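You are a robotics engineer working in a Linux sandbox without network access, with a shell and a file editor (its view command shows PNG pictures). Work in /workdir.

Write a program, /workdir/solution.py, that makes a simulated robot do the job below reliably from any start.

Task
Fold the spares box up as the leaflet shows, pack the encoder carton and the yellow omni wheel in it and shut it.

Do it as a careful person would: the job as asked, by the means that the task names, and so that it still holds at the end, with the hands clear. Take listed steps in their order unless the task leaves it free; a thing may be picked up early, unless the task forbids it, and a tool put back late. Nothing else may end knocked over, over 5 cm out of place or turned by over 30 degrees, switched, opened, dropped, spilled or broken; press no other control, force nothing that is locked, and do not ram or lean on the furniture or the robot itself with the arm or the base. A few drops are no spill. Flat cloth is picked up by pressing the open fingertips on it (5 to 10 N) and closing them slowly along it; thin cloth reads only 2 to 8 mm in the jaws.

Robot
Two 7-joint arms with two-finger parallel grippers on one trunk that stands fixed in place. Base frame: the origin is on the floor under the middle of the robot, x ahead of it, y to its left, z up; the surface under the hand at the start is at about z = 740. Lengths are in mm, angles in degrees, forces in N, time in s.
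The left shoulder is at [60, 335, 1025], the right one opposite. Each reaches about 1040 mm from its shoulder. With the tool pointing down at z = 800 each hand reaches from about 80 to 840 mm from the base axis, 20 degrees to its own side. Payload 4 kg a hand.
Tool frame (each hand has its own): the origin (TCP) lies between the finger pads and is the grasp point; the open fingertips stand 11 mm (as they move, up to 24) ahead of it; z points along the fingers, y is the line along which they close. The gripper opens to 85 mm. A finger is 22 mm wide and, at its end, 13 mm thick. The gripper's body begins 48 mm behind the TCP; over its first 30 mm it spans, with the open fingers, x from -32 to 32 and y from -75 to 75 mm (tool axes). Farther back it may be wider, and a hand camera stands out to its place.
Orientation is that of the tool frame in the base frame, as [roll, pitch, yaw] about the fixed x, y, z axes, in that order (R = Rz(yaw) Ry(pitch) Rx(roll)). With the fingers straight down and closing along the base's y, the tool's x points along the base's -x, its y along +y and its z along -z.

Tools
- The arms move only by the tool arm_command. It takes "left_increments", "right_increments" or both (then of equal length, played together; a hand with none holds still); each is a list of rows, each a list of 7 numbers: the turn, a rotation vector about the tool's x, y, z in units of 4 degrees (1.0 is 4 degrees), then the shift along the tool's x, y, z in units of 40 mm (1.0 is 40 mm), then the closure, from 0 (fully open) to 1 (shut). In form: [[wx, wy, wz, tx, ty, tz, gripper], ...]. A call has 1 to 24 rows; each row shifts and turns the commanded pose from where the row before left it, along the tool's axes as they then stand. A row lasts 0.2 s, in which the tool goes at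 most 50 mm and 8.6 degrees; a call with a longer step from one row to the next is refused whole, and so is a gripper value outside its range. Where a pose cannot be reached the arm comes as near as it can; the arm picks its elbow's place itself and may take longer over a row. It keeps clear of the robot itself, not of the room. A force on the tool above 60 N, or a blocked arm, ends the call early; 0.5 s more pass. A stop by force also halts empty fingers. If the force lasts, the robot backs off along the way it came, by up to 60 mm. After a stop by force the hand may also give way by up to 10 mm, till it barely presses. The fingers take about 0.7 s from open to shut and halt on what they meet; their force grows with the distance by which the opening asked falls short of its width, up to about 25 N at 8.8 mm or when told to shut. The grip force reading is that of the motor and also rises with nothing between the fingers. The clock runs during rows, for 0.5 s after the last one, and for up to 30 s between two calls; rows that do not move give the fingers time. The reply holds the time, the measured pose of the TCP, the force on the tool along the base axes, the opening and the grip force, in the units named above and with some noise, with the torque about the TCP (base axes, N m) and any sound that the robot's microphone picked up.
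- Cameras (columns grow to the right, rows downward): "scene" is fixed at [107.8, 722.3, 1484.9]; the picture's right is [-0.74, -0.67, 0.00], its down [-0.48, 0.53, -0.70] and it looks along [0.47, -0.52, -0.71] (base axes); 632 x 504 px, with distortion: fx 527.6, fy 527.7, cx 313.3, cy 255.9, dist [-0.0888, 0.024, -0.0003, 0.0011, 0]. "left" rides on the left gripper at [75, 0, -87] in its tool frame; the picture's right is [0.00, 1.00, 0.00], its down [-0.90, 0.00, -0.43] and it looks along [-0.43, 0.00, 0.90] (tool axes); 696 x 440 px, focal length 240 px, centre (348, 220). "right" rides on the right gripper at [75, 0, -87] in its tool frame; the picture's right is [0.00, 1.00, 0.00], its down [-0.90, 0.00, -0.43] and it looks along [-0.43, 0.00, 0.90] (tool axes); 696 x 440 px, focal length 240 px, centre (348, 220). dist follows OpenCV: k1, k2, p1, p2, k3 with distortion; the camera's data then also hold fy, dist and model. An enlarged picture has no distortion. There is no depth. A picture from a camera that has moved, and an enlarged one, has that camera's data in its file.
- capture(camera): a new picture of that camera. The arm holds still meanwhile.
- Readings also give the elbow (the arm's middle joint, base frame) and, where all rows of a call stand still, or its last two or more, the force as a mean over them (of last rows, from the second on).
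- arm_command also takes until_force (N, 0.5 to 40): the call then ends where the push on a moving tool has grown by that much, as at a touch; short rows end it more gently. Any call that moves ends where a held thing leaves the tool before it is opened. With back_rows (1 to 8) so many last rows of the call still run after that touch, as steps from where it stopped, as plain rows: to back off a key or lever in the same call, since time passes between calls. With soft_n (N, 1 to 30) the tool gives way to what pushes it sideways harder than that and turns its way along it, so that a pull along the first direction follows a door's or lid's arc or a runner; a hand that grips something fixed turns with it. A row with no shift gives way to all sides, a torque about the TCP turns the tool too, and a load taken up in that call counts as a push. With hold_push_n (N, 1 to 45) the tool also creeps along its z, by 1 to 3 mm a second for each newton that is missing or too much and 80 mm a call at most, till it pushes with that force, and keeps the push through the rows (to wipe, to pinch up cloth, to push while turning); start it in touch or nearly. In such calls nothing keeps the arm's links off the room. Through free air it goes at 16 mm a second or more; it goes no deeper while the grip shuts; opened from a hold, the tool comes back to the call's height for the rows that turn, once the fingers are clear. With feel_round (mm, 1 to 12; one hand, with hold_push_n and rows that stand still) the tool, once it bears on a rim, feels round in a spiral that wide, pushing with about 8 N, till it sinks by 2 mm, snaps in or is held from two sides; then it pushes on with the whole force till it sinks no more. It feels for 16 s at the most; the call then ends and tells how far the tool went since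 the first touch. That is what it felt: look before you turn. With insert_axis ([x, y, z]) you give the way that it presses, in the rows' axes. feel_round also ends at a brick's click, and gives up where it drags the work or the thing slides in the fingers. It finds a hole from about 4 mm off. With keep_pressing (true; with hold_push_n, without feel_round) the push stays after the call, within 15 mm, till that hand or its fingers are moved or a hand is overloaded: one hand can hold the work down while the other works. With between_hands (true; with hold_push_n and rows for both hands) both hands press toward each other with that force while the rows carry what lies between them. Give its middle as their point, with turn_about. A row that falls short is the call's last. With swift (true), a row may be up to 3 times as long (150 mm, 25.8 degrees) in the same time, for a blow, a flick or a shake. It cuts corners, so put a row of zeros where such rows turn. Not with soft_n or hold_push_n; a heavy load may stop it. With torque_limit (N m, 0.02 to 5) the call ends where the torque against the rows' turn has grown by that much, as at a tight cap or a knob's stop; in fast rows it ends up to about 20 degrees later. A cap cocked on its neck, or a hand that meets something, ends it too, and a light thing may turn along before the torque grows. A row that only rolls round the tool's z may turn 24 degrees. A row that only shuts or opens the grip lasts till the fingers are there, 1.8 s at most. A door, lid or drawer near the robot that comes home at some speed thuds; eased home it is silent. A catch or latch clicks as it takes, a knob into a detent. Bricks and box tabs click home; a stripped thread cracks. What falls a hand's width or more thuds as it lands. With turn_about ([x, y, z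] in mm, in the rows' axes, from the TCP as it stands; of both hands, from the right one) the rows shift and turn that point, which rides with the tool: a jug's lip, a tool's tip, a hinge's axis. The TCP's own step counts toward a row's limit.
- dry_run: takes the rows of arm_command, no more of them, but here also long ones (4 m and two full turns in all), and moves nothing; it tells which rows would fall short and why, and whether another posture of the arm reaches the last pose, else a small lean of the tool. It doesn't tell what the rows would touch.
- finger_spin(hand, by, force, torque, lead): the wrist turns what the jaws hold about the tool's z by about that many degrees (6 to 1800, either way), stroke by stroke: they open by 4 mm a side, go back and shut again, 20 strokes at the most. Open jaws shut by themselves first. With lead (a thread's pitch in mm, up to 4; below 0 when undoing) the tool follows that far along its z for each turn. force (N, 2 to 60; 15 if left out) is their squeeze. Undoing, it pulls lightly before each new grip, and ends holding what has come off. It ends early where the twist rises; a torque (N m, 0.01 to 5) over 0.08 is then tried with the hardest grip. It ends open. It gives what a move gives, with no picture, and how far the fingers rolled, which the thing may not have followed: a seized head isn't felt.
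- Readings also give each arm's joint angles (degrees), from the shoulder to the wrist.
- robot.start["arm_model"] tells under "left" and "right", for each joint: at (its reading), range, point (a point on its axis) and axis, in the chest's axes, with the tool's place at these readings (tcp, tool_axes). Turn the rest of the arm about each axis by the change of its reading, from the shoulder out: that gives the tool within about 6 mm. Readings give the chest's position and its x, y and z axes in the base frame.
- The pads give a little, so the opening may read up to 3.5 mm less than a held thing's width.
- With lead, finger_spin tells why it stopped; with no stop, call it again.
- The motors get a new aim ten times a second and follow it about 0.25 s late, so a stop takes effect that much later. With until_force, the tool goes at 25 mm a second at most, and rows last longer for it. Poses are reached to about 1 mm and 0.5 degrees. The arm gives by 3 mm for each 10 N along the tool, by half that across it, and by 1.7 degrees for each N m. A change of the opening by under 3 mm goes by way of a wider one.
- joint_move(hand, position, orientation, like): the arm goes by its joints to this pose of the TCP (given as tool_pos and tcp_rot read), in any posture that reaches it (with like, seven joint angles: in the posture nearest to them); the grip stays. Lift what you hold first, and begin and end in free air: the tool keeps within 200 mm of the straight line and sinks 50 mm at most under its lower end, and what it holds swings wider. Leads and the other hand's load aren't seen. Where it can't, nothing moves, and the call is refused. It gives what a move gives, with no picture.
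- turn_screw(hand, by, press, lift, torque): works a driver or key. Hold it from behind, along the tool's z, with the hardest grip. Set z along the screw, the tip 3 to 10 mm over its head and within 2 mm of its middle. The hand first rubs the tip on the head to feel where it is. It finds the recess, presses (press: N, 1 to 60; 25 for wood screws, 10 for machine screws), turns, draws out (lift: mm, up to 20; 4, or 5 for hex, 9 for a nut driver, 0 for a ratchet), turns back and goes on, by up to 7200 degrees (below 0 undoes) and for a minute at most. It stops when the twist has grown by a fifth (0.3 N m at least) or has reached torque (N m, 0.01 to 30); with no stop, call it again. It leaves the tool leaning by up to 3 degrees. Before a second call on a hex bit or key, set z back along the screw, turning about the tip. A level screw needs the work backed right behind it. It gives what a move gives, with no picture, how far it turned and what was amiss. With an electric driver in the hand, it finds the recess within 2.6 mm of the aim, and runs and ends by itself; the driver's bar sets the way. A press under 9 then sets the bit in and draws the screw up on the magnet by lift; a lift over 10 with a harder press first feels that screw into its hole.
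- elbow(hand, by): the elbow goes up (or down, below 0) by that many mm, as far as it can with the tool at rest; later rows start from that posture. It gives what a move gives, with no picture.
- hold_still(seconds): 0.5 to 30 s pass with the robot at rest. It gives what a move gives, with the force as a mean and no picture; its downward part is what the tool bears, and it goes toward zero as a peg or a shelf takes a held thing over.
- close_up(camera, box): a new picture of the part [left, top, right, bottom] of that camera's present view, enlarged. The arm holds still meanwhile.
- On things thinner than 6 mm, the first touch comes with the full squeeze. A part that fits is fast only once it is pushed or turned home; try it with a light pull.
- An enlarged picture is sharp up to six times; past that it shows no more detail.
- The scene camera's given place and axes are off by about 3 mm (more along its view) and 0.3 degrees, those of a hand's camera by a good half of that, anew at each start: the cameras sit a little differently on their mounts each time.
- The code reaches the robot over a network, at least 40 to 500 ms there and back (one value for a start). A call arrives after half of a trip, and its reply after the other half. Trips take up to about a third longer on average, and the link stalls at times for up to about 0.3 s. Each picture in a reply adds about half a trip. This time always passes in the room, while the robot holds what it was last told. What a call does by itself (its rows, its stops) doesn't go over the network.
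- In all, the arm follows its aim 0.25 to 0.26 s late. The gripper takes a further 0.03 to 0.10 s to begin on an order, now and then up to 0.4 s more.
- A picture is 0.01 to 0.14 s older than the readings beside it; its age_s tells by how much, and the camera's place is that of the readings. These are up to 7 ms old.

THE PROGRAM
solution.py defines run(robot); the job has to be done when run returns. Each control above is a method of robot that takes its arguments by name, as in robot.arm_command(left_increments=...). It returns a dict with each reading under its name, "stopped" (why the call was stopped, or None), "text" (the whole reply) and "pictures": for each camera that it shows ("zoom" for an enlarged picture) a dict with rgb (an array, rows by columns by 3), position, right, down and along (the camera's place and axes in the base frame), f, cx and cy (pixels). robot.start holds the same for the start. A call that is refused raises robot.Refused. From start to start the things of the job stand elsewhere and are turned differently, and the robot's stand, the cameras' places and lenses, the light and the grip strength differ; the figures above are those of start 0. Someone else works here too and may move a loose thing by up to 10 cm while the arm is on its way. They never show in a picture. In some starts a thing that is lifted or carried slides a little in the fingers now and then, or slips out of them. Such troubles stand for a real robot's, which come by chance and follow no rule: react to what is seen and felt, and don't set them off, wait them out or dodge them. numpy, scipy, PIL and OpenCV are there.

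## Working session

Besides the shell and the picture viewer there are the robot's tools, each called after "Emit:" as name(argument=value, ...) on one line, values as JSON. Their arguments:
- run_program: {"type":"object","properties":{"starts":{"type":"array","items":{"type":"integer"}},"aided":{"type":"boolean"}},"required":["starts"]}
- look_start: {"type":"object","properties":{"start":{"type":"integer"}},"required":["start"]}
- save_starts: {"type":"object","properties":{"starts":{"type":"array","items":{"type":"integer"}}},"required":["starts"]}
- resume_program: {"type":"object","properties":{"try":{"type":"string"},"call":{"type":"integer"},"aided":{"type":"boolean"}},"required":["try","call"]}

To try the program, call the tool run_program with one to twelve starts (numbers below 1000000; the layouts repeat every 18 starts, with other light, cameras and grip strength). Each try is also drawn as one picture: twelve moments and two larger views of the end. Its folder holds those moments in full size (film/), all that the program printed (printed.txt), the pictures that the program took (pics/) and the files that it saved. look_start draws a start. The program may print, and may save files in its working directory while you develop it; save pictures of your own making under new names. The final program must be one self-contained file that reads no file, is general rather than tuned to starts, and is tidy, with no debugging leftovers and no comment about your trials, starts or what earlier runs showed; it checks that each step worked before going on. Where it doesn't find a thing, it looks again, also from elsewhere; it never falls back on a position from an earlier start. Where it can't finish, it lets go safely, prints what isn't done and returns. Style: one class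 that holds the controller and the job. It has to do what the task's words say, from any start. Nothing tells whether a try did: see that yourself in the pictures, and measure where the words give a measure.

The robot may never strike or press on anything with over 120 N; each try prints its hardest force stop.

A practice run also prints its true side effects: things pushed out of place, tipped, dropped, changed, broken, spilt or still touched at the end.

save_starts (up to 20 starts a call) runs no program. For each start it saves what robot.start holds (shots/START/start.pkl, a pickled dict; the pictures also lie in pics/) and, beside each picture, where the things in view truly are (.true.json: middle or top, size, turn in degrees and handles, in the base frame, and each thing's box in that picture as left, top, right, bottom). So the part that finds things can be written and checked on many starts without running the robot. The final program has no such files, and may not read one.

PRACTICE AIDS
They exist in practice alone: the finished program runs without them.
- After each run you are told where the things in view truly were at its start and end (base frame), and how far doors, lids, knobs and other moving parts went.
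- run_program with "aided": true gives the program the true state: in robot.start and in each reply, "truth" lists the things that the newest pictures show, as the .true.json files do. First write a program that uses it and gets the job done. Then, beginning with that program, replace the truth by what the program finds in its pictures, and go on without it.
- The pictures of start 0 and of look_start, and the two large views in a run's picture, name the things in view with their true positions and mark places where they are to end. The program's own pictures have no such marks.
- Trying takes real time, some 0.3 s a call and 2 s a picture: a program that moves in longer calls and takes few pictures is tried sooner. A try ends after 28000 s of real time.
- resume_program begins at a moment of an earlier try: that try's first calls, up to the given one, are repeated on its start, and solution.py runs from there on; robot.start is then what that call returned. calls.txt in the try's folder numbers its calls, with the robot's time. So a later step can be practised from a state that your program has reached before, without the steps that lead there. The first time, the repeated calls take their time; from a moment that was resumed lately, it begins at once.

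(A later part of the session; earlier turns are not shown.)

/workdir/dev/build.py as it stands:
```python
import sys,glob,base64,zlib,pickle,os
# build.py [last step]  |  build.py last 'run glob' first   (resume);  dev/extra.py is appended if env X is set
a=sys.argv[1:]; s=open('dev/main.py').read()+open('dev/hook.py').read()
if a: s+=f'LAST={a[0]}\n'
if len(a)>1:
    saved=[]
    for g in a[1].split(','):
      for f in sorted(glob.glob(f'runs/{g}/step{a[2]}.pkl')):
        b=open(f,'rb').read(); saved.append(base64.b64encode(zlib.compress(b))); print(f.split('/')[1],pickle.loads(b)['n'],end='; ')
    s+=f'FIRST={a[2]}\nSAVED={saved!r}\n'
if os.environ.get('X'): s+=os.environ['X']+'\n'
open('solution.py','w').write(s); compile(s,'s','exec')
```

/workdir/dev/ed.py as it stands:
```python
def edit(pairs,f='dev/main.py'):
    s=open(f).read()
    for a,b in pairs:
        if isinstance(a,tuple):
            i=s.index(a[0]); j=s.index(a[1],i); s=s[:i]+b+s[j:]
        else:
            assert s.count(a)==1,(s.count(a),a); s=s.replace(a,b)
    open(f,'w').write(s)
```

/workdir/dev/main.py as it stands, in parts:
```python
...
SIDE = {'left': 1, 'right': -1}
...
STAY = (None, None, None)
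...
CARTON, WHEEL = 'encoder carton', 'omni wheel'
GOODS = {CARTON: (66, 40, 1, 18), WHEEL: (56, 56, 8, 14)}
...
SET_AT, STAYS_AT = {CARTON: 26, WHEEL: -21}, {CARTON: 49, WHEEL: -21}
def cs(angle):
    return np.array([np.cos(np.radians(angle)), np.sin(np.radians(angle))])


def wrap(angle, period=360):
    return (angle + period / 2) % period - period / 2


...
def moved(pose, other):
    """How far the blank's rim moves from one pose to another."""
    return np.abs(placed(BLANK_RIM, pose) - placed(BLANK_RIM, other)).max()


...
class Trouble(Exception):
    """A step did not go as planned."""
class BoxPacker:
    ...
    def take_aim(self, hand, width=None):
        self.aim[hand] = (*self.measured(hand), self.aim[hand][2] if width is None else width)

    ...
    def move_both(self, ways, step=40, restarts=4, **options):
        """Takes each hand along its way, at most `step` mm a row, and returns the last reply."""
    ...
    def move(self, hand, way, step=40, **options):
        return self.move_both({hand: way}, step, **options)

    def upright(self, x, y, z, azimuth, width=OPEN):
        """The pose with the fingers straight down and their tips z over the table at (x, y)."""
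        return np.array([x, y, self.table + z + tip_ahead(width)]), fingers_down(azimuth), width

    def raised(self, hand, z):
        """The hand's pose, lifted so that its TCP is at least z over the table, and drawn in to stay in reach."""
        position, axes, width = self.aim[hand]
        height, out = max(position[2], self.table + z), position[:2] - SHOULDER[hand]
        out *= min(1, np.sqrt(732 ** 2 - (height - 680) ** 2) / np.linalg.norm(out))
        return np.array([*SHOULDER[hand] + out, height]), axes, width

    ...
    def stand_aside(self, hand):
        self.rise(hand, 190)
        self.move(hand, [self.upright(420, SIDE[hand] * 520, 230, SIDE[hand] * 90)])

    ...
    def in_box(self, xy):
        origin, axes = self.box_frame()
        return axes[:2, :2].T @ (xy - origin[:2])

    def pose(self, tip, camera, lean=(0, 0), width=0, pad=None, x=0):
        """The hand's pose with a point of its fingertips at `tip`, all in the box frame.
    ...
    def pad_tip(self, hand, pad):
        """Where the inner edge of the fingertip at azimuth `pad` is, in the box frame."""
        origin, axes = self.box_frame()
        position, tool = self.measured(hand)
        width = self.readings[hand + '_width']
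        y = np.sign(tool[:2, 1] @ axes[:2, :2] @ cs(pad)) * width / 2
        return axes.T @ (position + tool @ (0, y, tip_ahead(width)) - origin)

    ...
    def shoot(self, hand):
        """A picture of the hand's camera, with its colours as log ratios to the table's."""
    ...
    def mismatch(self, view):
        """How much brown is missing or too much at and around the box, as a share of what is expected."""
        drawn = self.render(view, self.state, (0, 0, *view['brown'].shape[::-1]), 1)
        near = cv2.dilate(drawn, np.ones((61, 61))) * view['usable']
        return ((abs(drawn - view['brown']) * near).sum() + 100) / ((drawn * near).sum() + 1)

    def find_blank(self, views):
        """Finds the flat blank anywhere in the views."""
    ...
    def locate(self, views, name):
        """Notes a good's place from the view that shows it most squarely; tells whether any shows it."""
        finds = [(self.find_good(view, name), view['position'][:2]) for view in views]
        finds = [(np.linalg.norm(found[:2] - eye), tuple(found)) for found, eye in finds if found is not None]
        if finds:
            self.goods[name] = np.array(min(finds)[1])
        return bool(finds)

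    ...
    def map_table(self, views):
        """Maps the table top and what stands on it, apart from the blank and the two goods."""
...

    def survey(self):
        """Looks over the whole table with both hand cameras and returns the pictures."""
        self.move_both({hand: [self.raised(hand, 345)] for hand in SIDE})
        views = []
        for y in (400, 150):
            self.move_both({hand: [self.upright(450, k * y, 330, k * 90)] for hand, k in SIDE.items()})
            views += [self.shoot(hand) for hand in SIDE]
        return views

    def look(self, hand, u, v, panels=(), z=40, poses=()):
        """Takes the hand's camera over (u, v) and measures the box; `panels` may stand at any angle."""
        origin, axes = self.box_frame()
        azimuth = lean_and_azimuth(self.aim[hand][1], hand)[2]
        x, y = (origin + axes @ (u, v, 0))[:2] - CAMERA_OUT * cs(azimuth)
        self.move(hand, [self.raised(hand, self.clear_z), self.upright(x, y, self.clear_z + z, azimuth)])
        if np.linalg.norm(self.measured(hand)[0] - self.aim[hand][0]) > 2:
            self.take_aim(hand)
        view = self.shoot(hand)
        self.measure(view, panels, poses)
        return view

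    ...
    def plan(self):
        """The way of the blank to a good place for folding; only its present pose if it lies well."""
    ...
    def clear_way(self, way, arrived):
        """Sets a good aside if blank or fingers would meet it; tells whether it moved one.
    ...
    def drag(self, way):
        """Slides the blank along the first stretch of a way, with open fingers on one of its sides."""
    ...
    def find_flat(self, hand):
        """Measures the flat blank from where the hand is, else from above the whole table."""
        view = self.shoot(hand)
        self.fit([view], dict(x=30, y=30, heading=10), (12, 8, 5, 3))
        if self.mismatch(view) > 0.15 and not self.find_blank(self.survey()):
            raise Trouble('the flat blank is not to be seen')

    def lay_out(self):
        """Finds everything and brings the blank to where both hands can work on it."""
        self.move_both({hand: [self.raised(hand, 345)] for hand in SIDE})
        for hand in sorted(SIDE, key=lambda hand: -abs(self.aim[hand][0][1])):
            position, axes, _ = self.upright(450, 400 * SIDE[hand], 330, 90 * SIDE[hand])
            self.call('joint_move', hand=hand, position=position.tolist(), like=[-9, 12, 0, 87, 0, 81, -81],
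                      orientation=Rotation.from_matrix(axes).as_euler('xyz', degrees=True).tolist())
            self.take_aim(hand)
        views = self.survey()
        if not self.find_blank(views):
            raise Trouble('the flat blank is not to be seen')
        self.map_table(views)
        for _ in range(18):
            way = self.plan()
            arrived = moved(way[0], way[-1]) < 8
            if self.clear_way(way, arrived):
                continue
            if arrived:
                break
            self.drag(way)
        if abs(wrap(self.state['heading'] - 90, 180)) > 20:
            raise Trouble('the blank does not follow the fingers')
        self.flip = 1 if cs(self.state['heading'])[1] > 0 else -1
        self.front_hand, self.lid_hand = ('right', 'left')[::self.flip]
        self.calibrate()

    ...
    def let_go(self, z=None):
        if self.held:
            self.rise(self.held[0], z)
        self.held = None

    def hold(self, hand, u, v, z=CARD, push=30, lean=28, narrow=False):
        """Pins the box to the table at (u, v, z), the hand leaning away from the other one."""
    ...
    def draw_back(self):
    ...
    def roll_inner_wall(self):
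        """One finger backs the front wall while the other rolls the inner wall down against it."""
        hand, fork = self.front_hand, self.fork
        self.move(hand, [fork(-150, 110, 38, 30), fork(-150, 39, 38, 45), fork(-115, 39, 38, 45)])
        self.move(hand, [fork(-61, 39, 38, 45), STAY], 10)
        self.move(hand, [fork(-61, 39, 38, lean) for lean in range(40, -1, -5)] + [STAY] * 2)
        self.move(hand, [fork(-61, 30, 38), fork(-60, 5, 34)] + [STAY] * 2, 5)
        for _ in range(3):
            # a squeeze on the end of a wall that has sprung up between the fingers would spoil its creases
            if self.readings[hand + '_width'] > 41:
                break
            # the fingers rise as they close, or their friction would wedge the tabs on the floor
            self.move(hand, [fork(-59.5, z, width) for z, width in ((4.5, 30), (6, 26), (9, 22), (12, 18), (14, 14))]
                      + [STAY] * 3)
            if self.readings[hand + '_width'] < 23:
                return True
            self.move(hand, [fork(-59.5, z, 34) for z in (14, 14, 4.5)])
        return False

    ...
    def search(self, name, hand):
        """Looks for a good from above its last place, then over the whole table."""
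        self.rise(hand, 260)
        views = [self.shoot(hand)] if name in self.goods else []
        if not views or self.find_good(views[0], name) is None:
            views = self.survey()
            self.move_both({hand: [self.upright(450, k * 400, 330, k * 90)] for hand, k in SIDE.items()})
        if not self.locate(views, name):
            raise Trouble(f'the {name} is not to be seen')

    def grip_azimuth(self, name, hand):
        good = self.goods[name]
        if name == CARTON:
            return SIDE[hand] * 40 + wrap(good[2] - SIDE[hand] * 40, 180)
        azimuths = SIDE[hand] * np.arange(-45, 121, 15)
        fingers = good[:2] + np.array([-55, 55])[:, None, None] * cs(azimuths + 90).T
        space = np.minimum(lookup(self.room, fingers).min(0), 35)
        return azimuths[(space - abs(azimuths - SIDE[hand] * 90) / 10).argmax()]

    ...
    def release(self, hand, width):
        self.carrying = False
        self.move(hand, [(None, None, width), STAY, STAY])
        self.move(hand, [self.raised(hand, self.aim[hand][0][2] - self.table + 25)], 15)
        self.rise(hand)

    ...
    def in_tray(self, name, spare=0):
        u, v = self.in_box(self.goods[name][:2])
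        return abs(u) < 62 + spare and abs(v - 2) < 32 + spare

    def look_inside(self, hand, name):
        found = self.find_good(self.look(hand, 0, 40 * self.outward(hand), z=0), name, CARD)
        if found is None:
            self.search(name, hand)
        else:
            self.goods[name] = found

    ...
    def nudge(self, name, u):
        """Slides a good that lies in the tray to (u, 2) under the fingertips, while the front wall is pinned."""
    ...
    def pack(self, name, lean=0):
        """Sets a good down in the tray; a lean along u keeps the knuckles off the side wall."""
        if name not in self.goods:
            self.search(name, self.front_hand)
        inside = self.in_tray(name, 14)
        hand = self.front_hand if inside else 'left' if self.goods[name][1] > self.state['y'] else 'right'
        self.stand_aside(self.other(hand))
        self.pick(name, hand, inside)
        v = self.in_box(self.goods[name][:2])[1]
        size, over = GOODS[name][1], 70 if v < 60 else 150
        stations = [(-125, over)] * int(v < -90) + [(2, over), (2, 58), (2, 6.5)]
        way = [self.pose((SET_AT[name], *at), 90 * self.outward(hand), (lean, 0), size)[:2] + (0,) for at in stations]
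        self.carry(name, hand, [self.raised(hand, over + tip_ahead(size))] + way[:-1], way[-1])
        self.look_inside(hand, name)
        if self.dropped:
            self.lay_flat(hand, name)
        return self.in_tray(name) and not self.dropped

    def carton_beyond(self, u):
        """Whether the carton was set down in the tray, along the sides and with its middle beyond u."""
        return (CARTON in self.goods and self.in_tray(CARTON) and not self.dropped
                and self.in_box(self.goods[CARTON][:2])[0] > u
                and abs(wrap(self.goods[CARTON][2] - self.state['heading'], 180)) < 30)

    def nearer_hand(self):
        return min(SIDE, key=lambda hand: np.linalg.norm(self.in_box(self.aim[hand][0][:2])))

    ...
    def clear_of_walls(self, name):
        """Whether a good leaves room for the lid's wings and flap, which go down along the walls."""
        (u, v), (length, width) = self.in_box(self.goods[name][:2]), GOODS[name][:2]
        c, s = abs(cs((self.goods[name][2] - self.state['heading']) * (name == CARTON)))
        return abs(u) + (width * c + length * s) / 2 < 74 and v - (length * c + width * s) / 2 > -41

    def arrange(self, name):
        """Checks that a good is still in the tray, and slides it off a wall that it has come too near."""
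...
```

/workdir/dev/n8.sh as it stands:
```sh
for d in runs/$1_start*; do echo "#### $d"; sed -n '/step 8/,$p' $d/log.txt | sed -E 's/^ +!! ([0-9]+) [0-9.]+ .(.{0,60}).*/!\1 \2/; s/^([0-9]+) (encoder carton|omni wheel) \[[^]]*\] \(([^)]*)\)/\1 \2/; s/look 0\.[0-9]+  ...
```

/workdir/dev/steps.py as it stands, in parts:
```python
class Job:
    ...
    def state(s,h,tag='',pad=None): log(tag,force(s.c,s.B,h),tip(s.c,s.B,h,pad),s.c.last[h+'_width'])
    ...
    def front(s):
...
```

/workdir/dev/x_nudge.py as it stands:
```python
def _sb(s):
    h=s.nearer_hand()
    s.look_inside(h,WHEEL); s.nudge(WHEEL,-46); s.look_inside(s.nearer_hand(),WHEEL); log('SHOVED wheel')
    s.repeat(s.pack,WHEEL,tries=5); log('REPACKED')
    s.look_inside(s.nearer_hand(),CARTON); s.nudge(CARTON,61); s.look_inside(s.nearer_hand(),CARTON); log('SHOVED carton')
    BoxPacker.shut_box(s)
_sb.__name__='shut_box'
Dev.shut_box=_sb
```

```bash
cd /workdir && awk '$1>=299 && $1<=335' runs/074_start75/forces.txt | cut -c1-90; awk '$1>=319 && $1<=333' runs/074_start75/errors.txt | cut -c1-80 | grep -v " 0 0 0 0$" | head -20; grep -E "^ +!! (302|320|328)" runs/074_start75/log.txt
```

```text
299 591.8 look l [ 0.5 -0.4  0.2] 85.3
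301 594.3 pick l [-0.2 -0.4  0. ] 85.3
302 596.0 pick l [-0.4 -0.4  2.8] 68.4
303 597.2 release l [1.  0.2 2.4] 68.4
304 598.4 release l [-0.3  0.2 -1. ] 68.4
305 600.4 rise l [-0.  -0.4 -0.2] 68.4
306 602.6 press l [ 0.1 -0.  -0.2] 44.7 hold -0
307 604.0 press l [-0.1  1.6  5. ] 44.7 hold 5
308 605.3 press l [-0.1  1.   3.1] 44.7 hold 4
309 606.5 press l [0.1 2.3 7. ] 44.7 hold 7
310 607.7 press l [-0.4  2.2  8.2] 44.7 hold 10
311 609.0 draw_back l [ 0.7 -0.4  0.3] 44.7
312 610.2 rise l [ 0.5 -0.2  0.2] 44.7
313 611.0 stand_aside r [-0.3  0.6 -0.3] 85.4
314 613.1 look l [ 0.   0.1 -0.6] 85.3
316 614.7 stand_aside r [ 0.9  0.2 -0.2] 85.4
317 615.9 look l [ 0.6 -0.3 -0.5] 85.3
319 619.3 pick l [ 0.4  0.3 -1.5] 85.3
320 620.9 pick l [ 0.7  0.5 -0.5] 68.2
321 622.1 release l [-0.3  0.  -0.5] 68.2
322 623.1 release l [-0.1  0.1 -1.2] 68.2
323 625.1 rise l [-1.   0.6  0.4] 68.2
324 627.3 press l [-0.2  0.1  0.5] 43.9 hold 0
325 628.7 press l [-0.4 -0.3  5.2] 44.5 hold 5
326 630.0 press l [ 0.3 -0.5 10.3] 44.8 hold 10
327 634.4 nudge r [ 0.4 -0.  -1.2] 0.0 hold 10
328 637.5 nudge r [ 0.8 -0.7  0.5] 0.0 hold 1
329 638.5 after_stop l [1.2 0.6 9.7] 44.6 hold 10
330 640.9 nudge r [-2.5  0.7  3. ] 0.0 hold 11
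331 642.5 rise r [-0.4  0.1  0.8] 0.0 hold 10
332 646.2 stand_aside r [-0.5  0.3  0.2] 84.9 hold 12
333 647.4 rise l [ 0.2 -0.4  0.7] 44.2 hold 1
334 649.4 look l [ 0.2 -1.7  0. ] 85.0
319 left pick 0 -0.87 -1.08 -1.2 -0.1 0.2 0.1 1.6
320 left pick 0 0.0 0.0 0.0 0.0 0.0 0.0 1.0
321 left release 1 0.0 0.06 0.12 -0.1 -0.1 0.0 0.9
322 left release 0 -0.3 1.06 0.55 -0.1 -0.1 0.0 1.2
323 left rise 0 -0.42 0.57 -0.3 -0.0 0.0 -0.0 1.2
324 left press 0 1.42 0.72 0.21 -0.31 -0.13 -0.23 0.5
325 left press 1 1.87 -0.5 2.25 -0.33 -0.36 -0.24 5.0
326 left press 1 2.97 -0.8 4.66 -0.46 -0.73 -0.12 9.7
327 right nudge 0 -0.26 0.69 -0.28 -0.0 0.0 -0.06 1.3
329 left after_stop 1 2.57 -1.1 4.76 -0.16 -0.76 -0.02 9.8
329 right nudge 0 0.0 -0.1 0.0 -0.01 -0.1 -0.0 1.1
330 right nudge 1 -0.13 -0.82 0.1 -0.09 0.21 -0.06 3.9
331 right rise 0 -0.78 -0.18 -0.96 0.09 -0.21 -0.0 0.9
332 right stand_aside 0 0.6 -0.72 0.42 0.0 -0.2 0.1 0.6
333 left rise 0 0.16 0.66 -1.02 0.19 -0.17 0.07 0.8
   !! 302 596.0 ["stopped in row 3 (left hand): the force on the tool changed by as much as was asked; the commanded pose now lies on the row's line, as far along as th"]
   !! 320 620.9 ["stopped in row 3 (left hand): the force on the tool changed by as much as was asked; the commanded pose now lies on the row's line, as far along as th"]
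   !! 328 637.5 ["stopped in row 6 (right hand): the force on the tool changed by as much as was asked; the commanded pose now lies on the row's line, as far along as t"]
```

```bash
cd /workdir && cat > /tmp/e.py <<'E'
import sys; sys.path.insert(0,'dev')
from ed import edit
edit([
(("    def nudge(self, name, u):","    def pack(self, name, lean=0):"),
'''    def nudge(self, name, u):
        """Slides a good that lies in the tray to (u, 2) under the fingertips, while the front wall is pinned."""
        hand, at = self.lid_hand, self.in_box(self.goods[name][:2])
        start = np.clip(at, (-58, -8), (58, 14))

        def over(spot, z):
            return self.pose((*spot, z), 0, (0, 10))

        self.hold(self.front_hand, 0, -64, 47, push=10)
        self.move(hand, [self.raised(hand, self.clear_z), over(start, 150), over(start, 80)])
        if self.move(hand, [over(start, z) for z in range(28, 12, -3)], until_force=2)['stopped']:
            end = start + (u, 2) - at
            end += 3 * np.sign(end - start)
            self.move(hand, [STAY, STAY, over(end, self.pad_tip(hand, 0)[2]), STAY], 4, hold_push_n=3)
            self.take_aim(hand)
        self.stand_aside(hand)
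        self.let_go()
        self.look_inside(self.front_hand, name)

    def centre_for_grip(self, name):
        """Makes room for the fingers beside a good in the tray; tells whether it is still there."""
        self.look_inside(self.front_hand, name)
        u, v = self.in_box(self.goods[name][:2])
        if self.in_tray(name) and v > -22 and abs(u - SET_AT[name]) > 7:
            self.nudge(name, SET_AT[name])
        if not self.in_tray(name, 14):
            return False
        # the fingers keep off the front wall, at which the good may lean
        self.goods[name][:2] += max(-30 - self.in_box(self.goods[name][:2])[1], 0) * cs(self.state['heading'])
        return True

'''),
(("            if inside:\n                self.look_inside(hand, name)","            x, y = self.goods[name][:2]\n            azimuth = self.grip_azimuth"),
"            inside = inside and self.centre_for_grip(name)\n"),
("""            self.release(hand, opening)
            if inside:
                self.nudge(name, SET_AT[name])
""","""            self.release(hand, opening)
"""),
(("    def arrange(self, name):","    # -------------------------------------------------------------- shutting"),
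'''    def arrange(self, name):
        """Checks that a good is still in the tray, and slides it off a wall that it has come too near."""
        self.look_inside(self.nearer_hand(), name)
        if not self.in_tray(name, 14):
            self.pack(name)
        elif not self.clear_of_walls(name):
            self.nudge(name, STAYS_AT[name])
        return self.in_tray(name) and self.clear_of_walls(name) and not self.dropped

'''),
("{CARTON: 49, WHEEL: -21}","{CARTON: 47, WHEEL: -21}"),
])
E
python3 /tmp/e.py; sed -n '/def pick/,/def release/p' dev/main.py; X="$(cat dev/x_nudge.py)" python3 dev/build.py; awk 'length>120' dev/main.py
```

```text
    def pick(self, name, hand, inside=False):
        """Grips a good, lifts it a little and returns the azimuth; inside the tray it only shows from above."""
        self.rise(hand)
        for _ in range(8):
            inside = inside and self.centre_for_grip(name)
            x, y = self.goods[name][:2]
            azimuth = self.grip_azimuth(name, hand)
            self.move(hand, [self.upright(x, y, z, azimuth) for z in (self.clear_z - 20, 55)])
            found = self.goods[name] if inside else self.find_good(self.shoot(hand), name)
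            if found is None:
                self.search(name, hand)
                continue
            self.goods[name] = found
            if np.linalg.norm(found[:2] - (x, y)) > 15:
                continue
            if name == CARTON:
                azimuth += wrap(found[2] - azimuth, 180)
            size = GOODS[name][1]
            opening = min(size + (12 if inside else 30), OPEN)
            position, axes, _ = self.upright(*found[:2], 4, azimuth, size)
            way = [(None, axes, opening), (position + (0, 0, 35), None, None), (position, None, None)]
            if not self.move(hand, way, until_force=6)['stopped']:
                self.move(hand, [(position, axes, 0)] + [STAY] * 4)
                self.carrying = True
                try:
                    self.move(hand, [(position + (0, 0, 15), axes, 0), STAY], 10)
                    if 12 < self.readings[hand + '_width'] < size + 6:
                        return azimuth
                except Trouble:
                    pass
            self.release(hand, opening)
        raise Trouble(f'the {name} cannot be picked up')

    def release(self, hand, width):
```

Emit:
run_program(starts=[69,79,75], aided=true)

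```text
start 69: the program ran to its end; ended at 716 s after 325 calls; force stops 0; side effects: none; picture: runs/075_start69/film.png
truly, at the start (base frame, mm): spares box middle [464.0, -99.0, 741.0], turned 180.0 degrees; encoder carton middle [416.0, 211.0, 749.0], turned 123.0 degrees; spares box inside top [464.0, -101.0, 743.0], turned 180.0 degrees; yellow omni wheel middle [292.0, -497.0, 748.0], turned 161.0 degrees; spares box inner wall middle [464.0, 34.0, 741.0], turned to 0.0 degrees (shut 90.0, open 0.0); spares box wall top middle [464.0, 8.0, 741.0], turned to -0.0 degrees (shut 90.0, open 0.0); spares box left front ear middle [569.0, -17.0, 741.0], turned to -0.0 degrees (shut 90.0, open 0.0); spares box front wall middle [464.0, -19.0, 741.0], turned to -0.0 degrees (shut 90.0, open 0.0); spares box left side middle [569.0, -99.0, 741.0], turned to -0.0 degrees (shut 90.0, open 0.0); spares box right front ear middle [359.0, -17.0, 741.0], turned to -0.0 degrees (shut 90.0, open 0.0); leaflet middle [787.0, -97.0, 873.0], turned -88.0 degrees; spares box right side middle [359.0, -99.0, 741.0], turned to -0.0 degrees (shut 90.0, open 0.0); spares box left back ear middle [569.0, -179.0, 741.0], turned to 0.0 degrees (shut 90.0, open 0.0); spares box back wall middle [464.0, -179.0, 741.0], turned to -0.0 degrees (shut 90.0, open 0.0); spares box right back ear middle [359.0, -179.0, 741.0], turned to 0.0 degrees (shut 90.0, open 0.0); spares box left lid wing middle [558.0, -257.0, 741.0], turned to 0.0 degrees (shut 90.0, open 0.0)
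truly, at the end (base frame, mm): spares box middle [495.0, -46.0, 741.0], turned 179.0 degrees; orange ball middle [456.0, -405.0, 765.0], turned 106.0 degrees; ball dish middle [456.0, -405.0, 749.0], turned -77.0 degrees
truly, parts that move: spares box inner wall turns from 90 (shut) to 0 (open) degrees: 0 at the start, -1 to 110 on the way, 97.5 at the end; spares box wall top turns from 90 (shut) to 0 (open) degrees: -0 at the start, -0 to 101.7 on the way, 81.6 at the end; spares box left front ear turns from 90 (shut) to 0 (open) degrees: -0 at the start, -27.2 to 154.9 on the way, 89.6 at the end; spares box front wall turns from 90 (shut) to 0 (open) degrees: -0 at the start, -0.1 to 90.5 on the way, 89.4 at the end; spares box left side turns from 90 (shut) to 0 (open) degrees: -0 at the start, -0 to 145.9 on the way, 89.3 at the end; spares box right front ear turns from 90 (shut) to 0 (open) degrees: -0 at the start, -42.1 to 160.3 on the way, 89.6 at the end; spares box right side turns from 90 (shut) to 0 (open) degrees: -0 at the start, -0 to 150.1 on the way, 89.7 at the end; spares box left back ear turns from 90 (shut) to 0 (open) degrees: 0 at the start, -27.1 to 153.4 on the way, 89.4 at the end
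The box is folded, packed and shut.

start 79: the program ran to its end; ended at 735 s after 366 calls; force stops 0; side effects: none; picture: runs/075_start79/film.png
truly, at the start (base frame, mm): spares box middle [656.0, 59.0, 741.0], turned 56.0 degrees; encoder carton middle [481.0, 332.0, 749.0], turned -78.0 degrees; spares box inside top [654.0, 59.0, 743.0], turned 56.0 degrees; yellow omni wheel middle [442.0, -59.0, 748.0], turned -113.0 degrees; spares box lid flap middle [468.0, 185.0, 741.0], turned to 0.0 degrees (shut 90.0, open 0.0); spares box right lid wing middle [577.0, 225.0, 741.0], turned to 0.0 degrees (shut 90.0, open 0.0); spares box left back ear middle [531.0, 16.0, 741.0], turned to 0.0 degrees (shut 90.0, open 0.0); spares box left side middle [597.0, -29.0, 741.0], turned to -0.0 degrees (shut 90.0, open 0.0); spares box lid middle [527.0, 145.0, 741.0], turned to -0.0 degrees (shut 90.0, open 0.0); spares box left lid wing middle [472.0, 69.0, 741.0], turned to 0.0 degrees (shut 90.0, open 0.0); orange ball middle [631.0, -234.0, 765.0], turned 126.0 degrees; spares box right back ear middle [648.0, 190.0, 741.0], turned to 0.0 degrees (shut 90.0, open 0.0); ball dish middle [631.0, -234.0, 749.0], turned -57.0 degrees; spares box left front ear middle [665.0, -75.0, 741.0], turned to -0.0 degrees (shut 90.0, open 0.0); spares box back wall middle [589.0, 103.0, 741.0], turned to -0.0 degrees (shut 90.0, open 0.0); spares box right side middle [714.0, 146.0, 741.0], turned to -0.0 degrees (shut 90.0, open 0.0)
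truly, at the end (base frame, mm): spares box middle [559.0, -8.0, 741.0], turned 0.0 degrees; orange ball middle [631.0, -234.0, 765.0], turned 126.0 degrees; ball dish middle [631.0, -234.0, 749.0], turned -57.0 degrees
truly, parts that move: spares box lid flap turns from 90 (shut) to 0 (open) degrees: 0 at the start, 0 to 105.5 on the way, 86.3 at the end; spares box right lid wing turns from 90 (shut) to 0 (open) degrees: 0 at the start, 0 to 167.2 on the way, 92.2 at the end; spares box left back ear turns from 90 (shut) to 0 (open) degrees: 0 at the start, -48.9 to 156.7 on the way, 89.4 at the end; spares box left side turns from 90 (shut) to 0 (open) degrees: -0 at the start, -0.1 to 151.9 on the way, 89.8 at the end; spares box lid turns from 90 (shut) to 0 (open) degrees: -0 at the start, -0.2 to 93.3 on the way, 93.3 at the end; spares box left lid wing turns from 90 (shut) to 0 (open) degrees: 0 at the start, 0 to 164 on the way, 95 at the end; spares box right back ear turns from 90 (shut) to 0 (open) degrees: 0 at the start, -26.5 to 156.7 on the way, 89.3 at the end; spares box left front ear turns from 90 (shut) to 0 (open) degrees: -0 at the start, -48.9 to 159.3 on the way, 89.6 at the end
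The box is folded, packed and shut.

start 75: the program ran to its end; ended at 706 s after 357 calls; force stops 0; side effects: none; picture: runs/075_start75/film.png
truly, at the start (base frame, mm): spares box middle [471.0, 153.0, 741.0], turned -178.0 degrees; encoder carton middle [464.0, 374.0, 749.0], turned -167.0 degrees; spares box inside top [471.0, 152.0, 743.0], turned -178.0 degrees; yellow omni wheel middle [336.0, -239.0, 748.0], turned 156.0 degrees; spares box right lid wing middle [381.0, -7.0, 741.0], turned to 0.0 degrees (shut 90.0, open 0.0); spares box inner wall middle [468.0, 287.0, 741.0], turned to 0.0 degrees (shut 90.0, open 0.0); spares box wall top middle [468.0, 260.0, 741.0], turned to -0.0 degrees (shut 90.0, open 0.0); leaflet middle [713.0, 240.0, 873.0], turned -85.0 degrees; spares box right back ear middle [368.0, 71.0, 741.0], turned to 0.0 degrees (shut 90.0, open 0.0); spares box front wall middle [469.0, 234.0, 741.0], turned to -0.0 degrees (shut 90.0, open 0.0); spares box lid middle [475.0, -2.0, 741.0], turned to -0.0 degrees (shut 90.0, open 0.0); spares box left front ear middle [574.0, 238.0, 741.0], turned to -0.0 degrees (shut 90.0, open 0.0); spares box lid flap middle [477.0, -72.0, 741.0], turned to 0.0 degrees (shut 90.0, open 0.0); spares box back wall middle [473.0, 73.0, 741.0], turned to -0.0 degrees (shut 90.0, open 0.0); spares box right side middle [366.0, 150.0, 741.0], turned to -0.0 degrees (shut 90.0, open 0.0); spares box right front ear middle [364.0, 233.0, 741.0], turned to -0.0 degrees (shut 90.0, open 0.0)
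truly, at the end (base frame, mm): leaflet middle [713.0, 240.0, 873.0], turned -85.0 degrees
truly, parts that move: spares box right lid wing turns from 90 (shut) to 0 (open) degrees: 0 at the start, 0 to 166.5 on the way, 96.3 at the end; spares box inner wall turns from 90 (shut) to 0 (open) degrees: 0 at the start, 0 to 108.3 on the way, 96.7 at the end; spares box wall top turns from 90 (shut) to 0 (open) degrees: -0 at the start, -0 to 105.1 on the way, 82.5 at the end; spares box right back ear turns from 90 (shut) to 0 (open) degrees: 0 at the start, -59.9 to 154.5 on the way, 89.4 at the end; spares box front wall turns from 90 (shut) to 0 (open) degrees: -0 at the start, -0.1 to 90.5 on the way, 89.4 at the end; spares box lid turns from 90 (shut) to 0 (open) degrees: -0 at the start, -0.2 to 92.3 on the way, 92.3 at the end; spares box left front ear turns from 90 (shut) to 0 (open) degrees: -0 at the start, -27.9 to 155.7 on the way, 89.6 at the end; spares box lid flap turns from 90 (shut) to 0 (open) degrees: 0 at the start, 0 to 109.4 on the way, 87.1 at the end
The box is folded, packed and shut.
```

```bash
cd /workdir && sh dev/n8.sh 075
```

```text
#### runs/075_start69
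== step 8 shut_box from call 224;226 508s [484.8 -44.  268.6];226 omni wheel [-20.7   1.7];!231 ";238 536s [485.3 -44.9 268.6];238 omni wheel [-41.9   5.3];240 539s [485.4 -45.  268.6];240 omni wheel [-41.8   4.2];SHOVED wheel;243 543s [485.5 -44.9 268.6];243 omni wheel [-41.8   4.8];!248 ";255 570s [485.8 -46.6 268.3];255 omni wheel [-23.8   2.3];266 590s [492.2 -46.8 268.6];266 omni wheel [-28.4  -0.2];REPACKED;268 592s [492.  -46.8 268.6];268 encoder carton [49.4  1. ];!274 ";281 621s [492.8 -48.5 268.4];281 encoder carton [57.2  2.7];283 624s [492.9 -48.3 268.4];283 encoder carton [57.2  2.8];SHOVED carton;285 626s [492.9 -48.9 268.4];285 encoder carton [57.1  2.4];!290 ";297 653s [493.2 -48.9 268.3];297 encoder carton [49.6  0.5];299 656s [493.2 -48.6 268.3];299 omni wheel [-28.5  -0.5];!319 ";320 shut True 91 {'back': 87.4, 'lid': 93.1, 'flap': 86.4};cpu 35.19515372;
230 nudge [-0.3 0.6 -0.8] 0.0 hold 10;231 nudge [ 0.6 -0.6 0.5] 0.0 hold 2;233 nudge [ 3.3 -0.5 4.5] 0.0 hold 11;247 nudge [ 0.1 -0.2 0.2] 0.0 hold 7;248 nudge [-1.8 0.1 0.6] 0.0 hold 0;250 nudge [-1.1 1. 2.3] 0.0 hold 10;273 nudge [ 0.7 -0.2 0.9] 0.0 hold 10;274 nudge [-0.4 0.2 0.5] 0.0 hold 3;276 nudge [-1.4 -0.3 2.4] 0.0 hold 13;289 nudge [-0.2 0.1 0.4] 0.1 hold 9;290 nudge [-0.9 0.2 0.6] 0.1 hold 0;292 nudge [1.3 1.5 3.9] 0.1 hold 9;313 shut [ 0.1 0.5 -0.4] 0.0;316 shut [ 0.5 -0. 0.2] 84.9;318 shut [ 0.3 -0.2 0.2] 0.0;319 shut [-0.3 0. 0.3] 0.0;
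#### runs/075_start75
== step 8 shut_box from call 257;259 520s [437.7   1.1 266. ];259 omni wheel [-21.4   3.4];!264 ";271 545s [438.    0.2 265.8];271 omni wheel [-43.3   0.2];273 546s [438.1   0.  265.8];273 omni wheel [-43.2   0.3];SHOVED wheel;276 549s [438.    0.6 265.9];276 omni wheel [-42.6   0.9];!282 ";289 576s [438.2  -0.5 265.8];289 omni wheel [-20.9   5. ];300 594s [445.2  -2.2 265.5];300 omni wheel [-25.9   1.6];REPACKED;302 596s [445.3  -1.7 265.4];302 encoder carton [51.3  2. ];!307 ";314 621s [443.7  -5.4 266. ];314 encoder carton [57.5  1.5];316 624s [443.9  -5.  265.9];316 encoder carton [57.9  1.6];SHOVED carton;318 626s [443.8  -5.2 266. ];318 encoder carton [57.8  1.4];!323 ";330 650s [443.6  -5.5 265.8];330 encoder carton [49.   2.7];332 653s [443.9  -5.9 265.9];332 omni wheel [-26.    1.4];!351 ";352 shut True 90 {'back': 87.3, 'lid': 92.3, 'flap': 87.1};cpu 37.762509777;
263 nudge [-0.3 -1.2 -0.3] 0.1 hold 10;264 nudge [-0.3 -0.2 1. ] 0.1 hold 1;266 nudge [0.4 0.3 2.5] 0.1 hold 6;281 nudge [-0.6 0.2 -0.1] 0.0 hold 10;282 nudge [0.4 0.3 0.9] 0.0 hold 2;284 nudge [-2.6 -0.2 4.2] 0.0 hold 9;306 nudge [ 0.1 -0.5 0.1] 0.0 hold 8;307 nudge [-0.1 -0.4 -0.3] 0.0 hold 0;309 nudge [-1.2 1. 3.5] 0.0 hold 6;322 nudge [-0.1 0. 0.3] 0.1 hold 10;323 nudge [-0.6 -0.2 0.8] 0.1 hold 1;325 nudge [ 1.6 -0.6 2.9] 0.1 hold 10;345 shut [-0.2 -0.1 -0.6] 0.2;348 shut [ 0.6 -0.5 -0.2] 85.5;350 shut [ 0.2 -1.3 1. ] 0.2;351 shut [-0.5 0.5 1.5] 0.2;
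#### runs/075_start79
== step 8 shut_box from call 261;263 532s [548.3  -5.7  89.3];263 omni wheel [-21.6  -0.1];!268 ";275 558s [548.8  -5.   89.4];275 omni wheel [-43.9   4.9];277 560s [548.6  -4.9  89.4];277 omni wheel [-43.4   4.5];SHOVED wheel;280 563s [548.6  -5.3  89.3];280 omni wheel [-43.3   4.7];!286 ";293 591s [548.7  -4.1  89.4];293 omni wheel [-20.8  -0.2];304 609s [557.1  -2.2  89.7];304 omni wheel [-28.3   2.7];REPACKED;306 611s [556.8  -2.3  89.7];306 encoder carton [48.3  0. ];!312 ";320 640s [558.   -0.1  89.9];320 encoder carton [56.8  1.7];322 642s [558.3  -0.5  89.9];322 encoder carton [56.7  2.1];SHOVED carton;324 644s [558.   -0.9  89.9];324 encoder carton [56.7  2.7];!330 ";337 673s [558.5   2.5  89.9];337 encoder carton [49.1 -0.4];339 676s [558.5   2.9  89.9];339 omni wheel [-28.6   2.2];!360 ";361 shut True 90 {'back': 87.4, 'lid': 93.3, 'flap': 86.3};cpu 37.52282262;
267 nudge [-0.3 0.1 -0.2] 0.0 hold 10;268 nudge [-0. 0.2 1.1] 0.0 hold 0;270 nudge [ 1.8 -0.1 3.6] 0.0 hold 8;285 nudge [ 0.6 -0.9 -0.6] 0.2 hold 10;286 nudge [-1. 0.1 0.7] 0.2 hold 1;288 nudge [-1.6 0.2 2.3] 0.2 hold 9;311 nudge [-0.2 0.1 1. ] 0.0 hold 11;312 nudge [-0.8 1.1 0.4] 0.0 hold 2;314 nudge [-2.3 -0.2 4.8] 0.0 hold 13;329 nudge [ 0.3 0.2 -0.3] 0.0 hold 8;330 nudge [0.5 0.2 0.1] 0.0 hold 2;332 nudge [2.1 0.4 3.9] 0.0 hold 11;354 shut [ 0.3 0.6 -0.2] 0.0;357 shut [-0.3 0.5 -0.1] 85.0;359 shut [-0.8 -0. 0.7] 0.0;360 shut [ 0.7 -1. -0.8] 0.0;
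```

```bash
cd /workdir && cp dev/main.py dev/main_075.py && cat > /tmp/e.py <<'E'
import sys; sys.path.insert(0,'dev')
from ed import edit
edit([
(("    def survey(self):","    def look(self, hand, u, v"),
'''    def find_everything(self, views):
        if not self.find_blank(views):
            return False
        self.map_table(views)
        return len(self.goods) == len(GOODS)

    def survey(self, find, what):
        """Looks over the whole table with both hand cameras, and again from elsewhere till `find` succeeds."""
        self.move_both({hand: [self.raised(hand, 345)] for hand in SIDE})
        for x in (450, 370, 520):
            views = []
            for y in (400, 150):
                self.move_both({hand: [self.upright(x, k * y, 330, k * 90)] for hand, k in SIDE.items()})
                views += [self.shoot(hand) for hand in SIDE]
            if find(views):
                return
        raise Trouble(f'{what} is not to be seen')

'''),
("""        if self.mismatch(view) > 0.15 and not self.find_blank(self.survey()):
            raise Trouble('the flat blank is not to be seen')
""","""        if self.mismatch(view) > 0.15:
            self.survey(self.find_blank, 'the flat blank')

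    def bring_blank(self):
        \"\"\"Clears the way and drags the blank along it; tells whether it then lies across the robot's front.\"\"\"
        for _ in range(18):
            way = self.plan()
            arrived = moved(way[0], way[-1]) < 8
            if self.clear_way(way, arrived):
                continue
            if arrived:
                break
            self.drag(way)
        return abs(wrap(self.state['heading'] - 90, 180)) < 20
"""),
(("        views = self.survey()\n        if not self.find_blank(views):","        self.flip = 1 if"),
"""        for _ in range(3):
            self.survey(self.find_everything, 'the flat blank or a good')
            with suppress(Trouble):
                if self.bring_blank():
                    break
            self.draw_back()
        else:
            raise Trouble('the blank cannot be brought in front of the robot')
"""),
(("        views = [self.shoot(hand)] if name in self.goods else []","    def grip_azimuth"),
"""        if not self.locate([self.shoot(hand)], name):
            self.survey(lambda views: self.locate(views, name), f'the {name}')
            self.move_both({hand: [self.upright(450, k * 400, 330, k * 90)] for hand, k in SIDE.items()})

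"""),
("""        if name not in self.goods:
            self.search(name, self.front_hand)
""",""),
("""        return (CARTON in self.goods and self.in_tray(CARTON) and not self.dropped
                and self.in_box(self.goods[CARTON][:2])[0] > u
""","""        return (self.in_tray(CARTON) and not self.dropped and self.in_box(self.goods[CARTON][:2])[0] > u
"""),
])
E
python3 /tmp/e.py; awk 'length>120' dev/main.py; python3 -m pyflakes dev/main.py; sed -n '/def search/,/def grip_azimuth/p;/def lay_out/,/self.calibrate()/p' dev/main.py; grep -n "survey" dev/main.py; wc -l dev/main.py; cp dev/main.py solution.py
```

```text
    def lay_out(self):
        """Finds everything and brings the blank to where both hands can work on it."""
        self.move_both({hand: [self.raised(hand, 345)] for hand in SIDE})
        for hand in sorted(SIDE, key=lambda hand: -abs(self.aim[hand][0][1])):
            position, axes, _ = self.upright(450, 400 * SIDE[hand], 330, 90 * SIDE[hand])
            self.call('joint_move', hand=hand, position=position.tolist(), like=[-9, 12, 0, 87, 0, 81, -81],
                      orientation=Rotation.from_matrix(axes).as_euler('xyz', degrees=True).tolist())
            self.take_aim(hand)
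        for _ in range(3):
            self.survey(self.find_everything, 'the flat blank or a good')
            with suppress(Trouble):
                if self.bring_blank():
                    break
            self.draw_back()
        else:
            raise Trouble('the blank cannot be brought in front of the robot')
        self.flip = 1 if cs(self.state['heading'])[1] > 0 else -1
        self.front_hand, self.lid_hand = ('right', 'left')[::self.flip]
        self.calibrate()
    def search(self, name, hand):
        """Looks for a good from above its last place, then over the whole table."""
        self.rise(hand, 260)
        if not self.locate([self.shoot(hand)], name):
            self.survey(lambda views: self.locate(views, name), f'the {name}')
            self.move_both({hand: [self.upright(450, k * 400, 330, k * 90)] for hand, k in SIDE.items()})

    def grip_azimuth(self, name, hand):
556:    def survey(self, find, what):
713:            self.survey(self.find_blank, 'the flat blank')
736:            self.survey(self.find_everything, 'the flat blank or a good')
1053:            self.survey(lambda views: self.locate(views, name), f'the {name}')
1398 dev/main.py
python3.13: No module named pyflakes
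```

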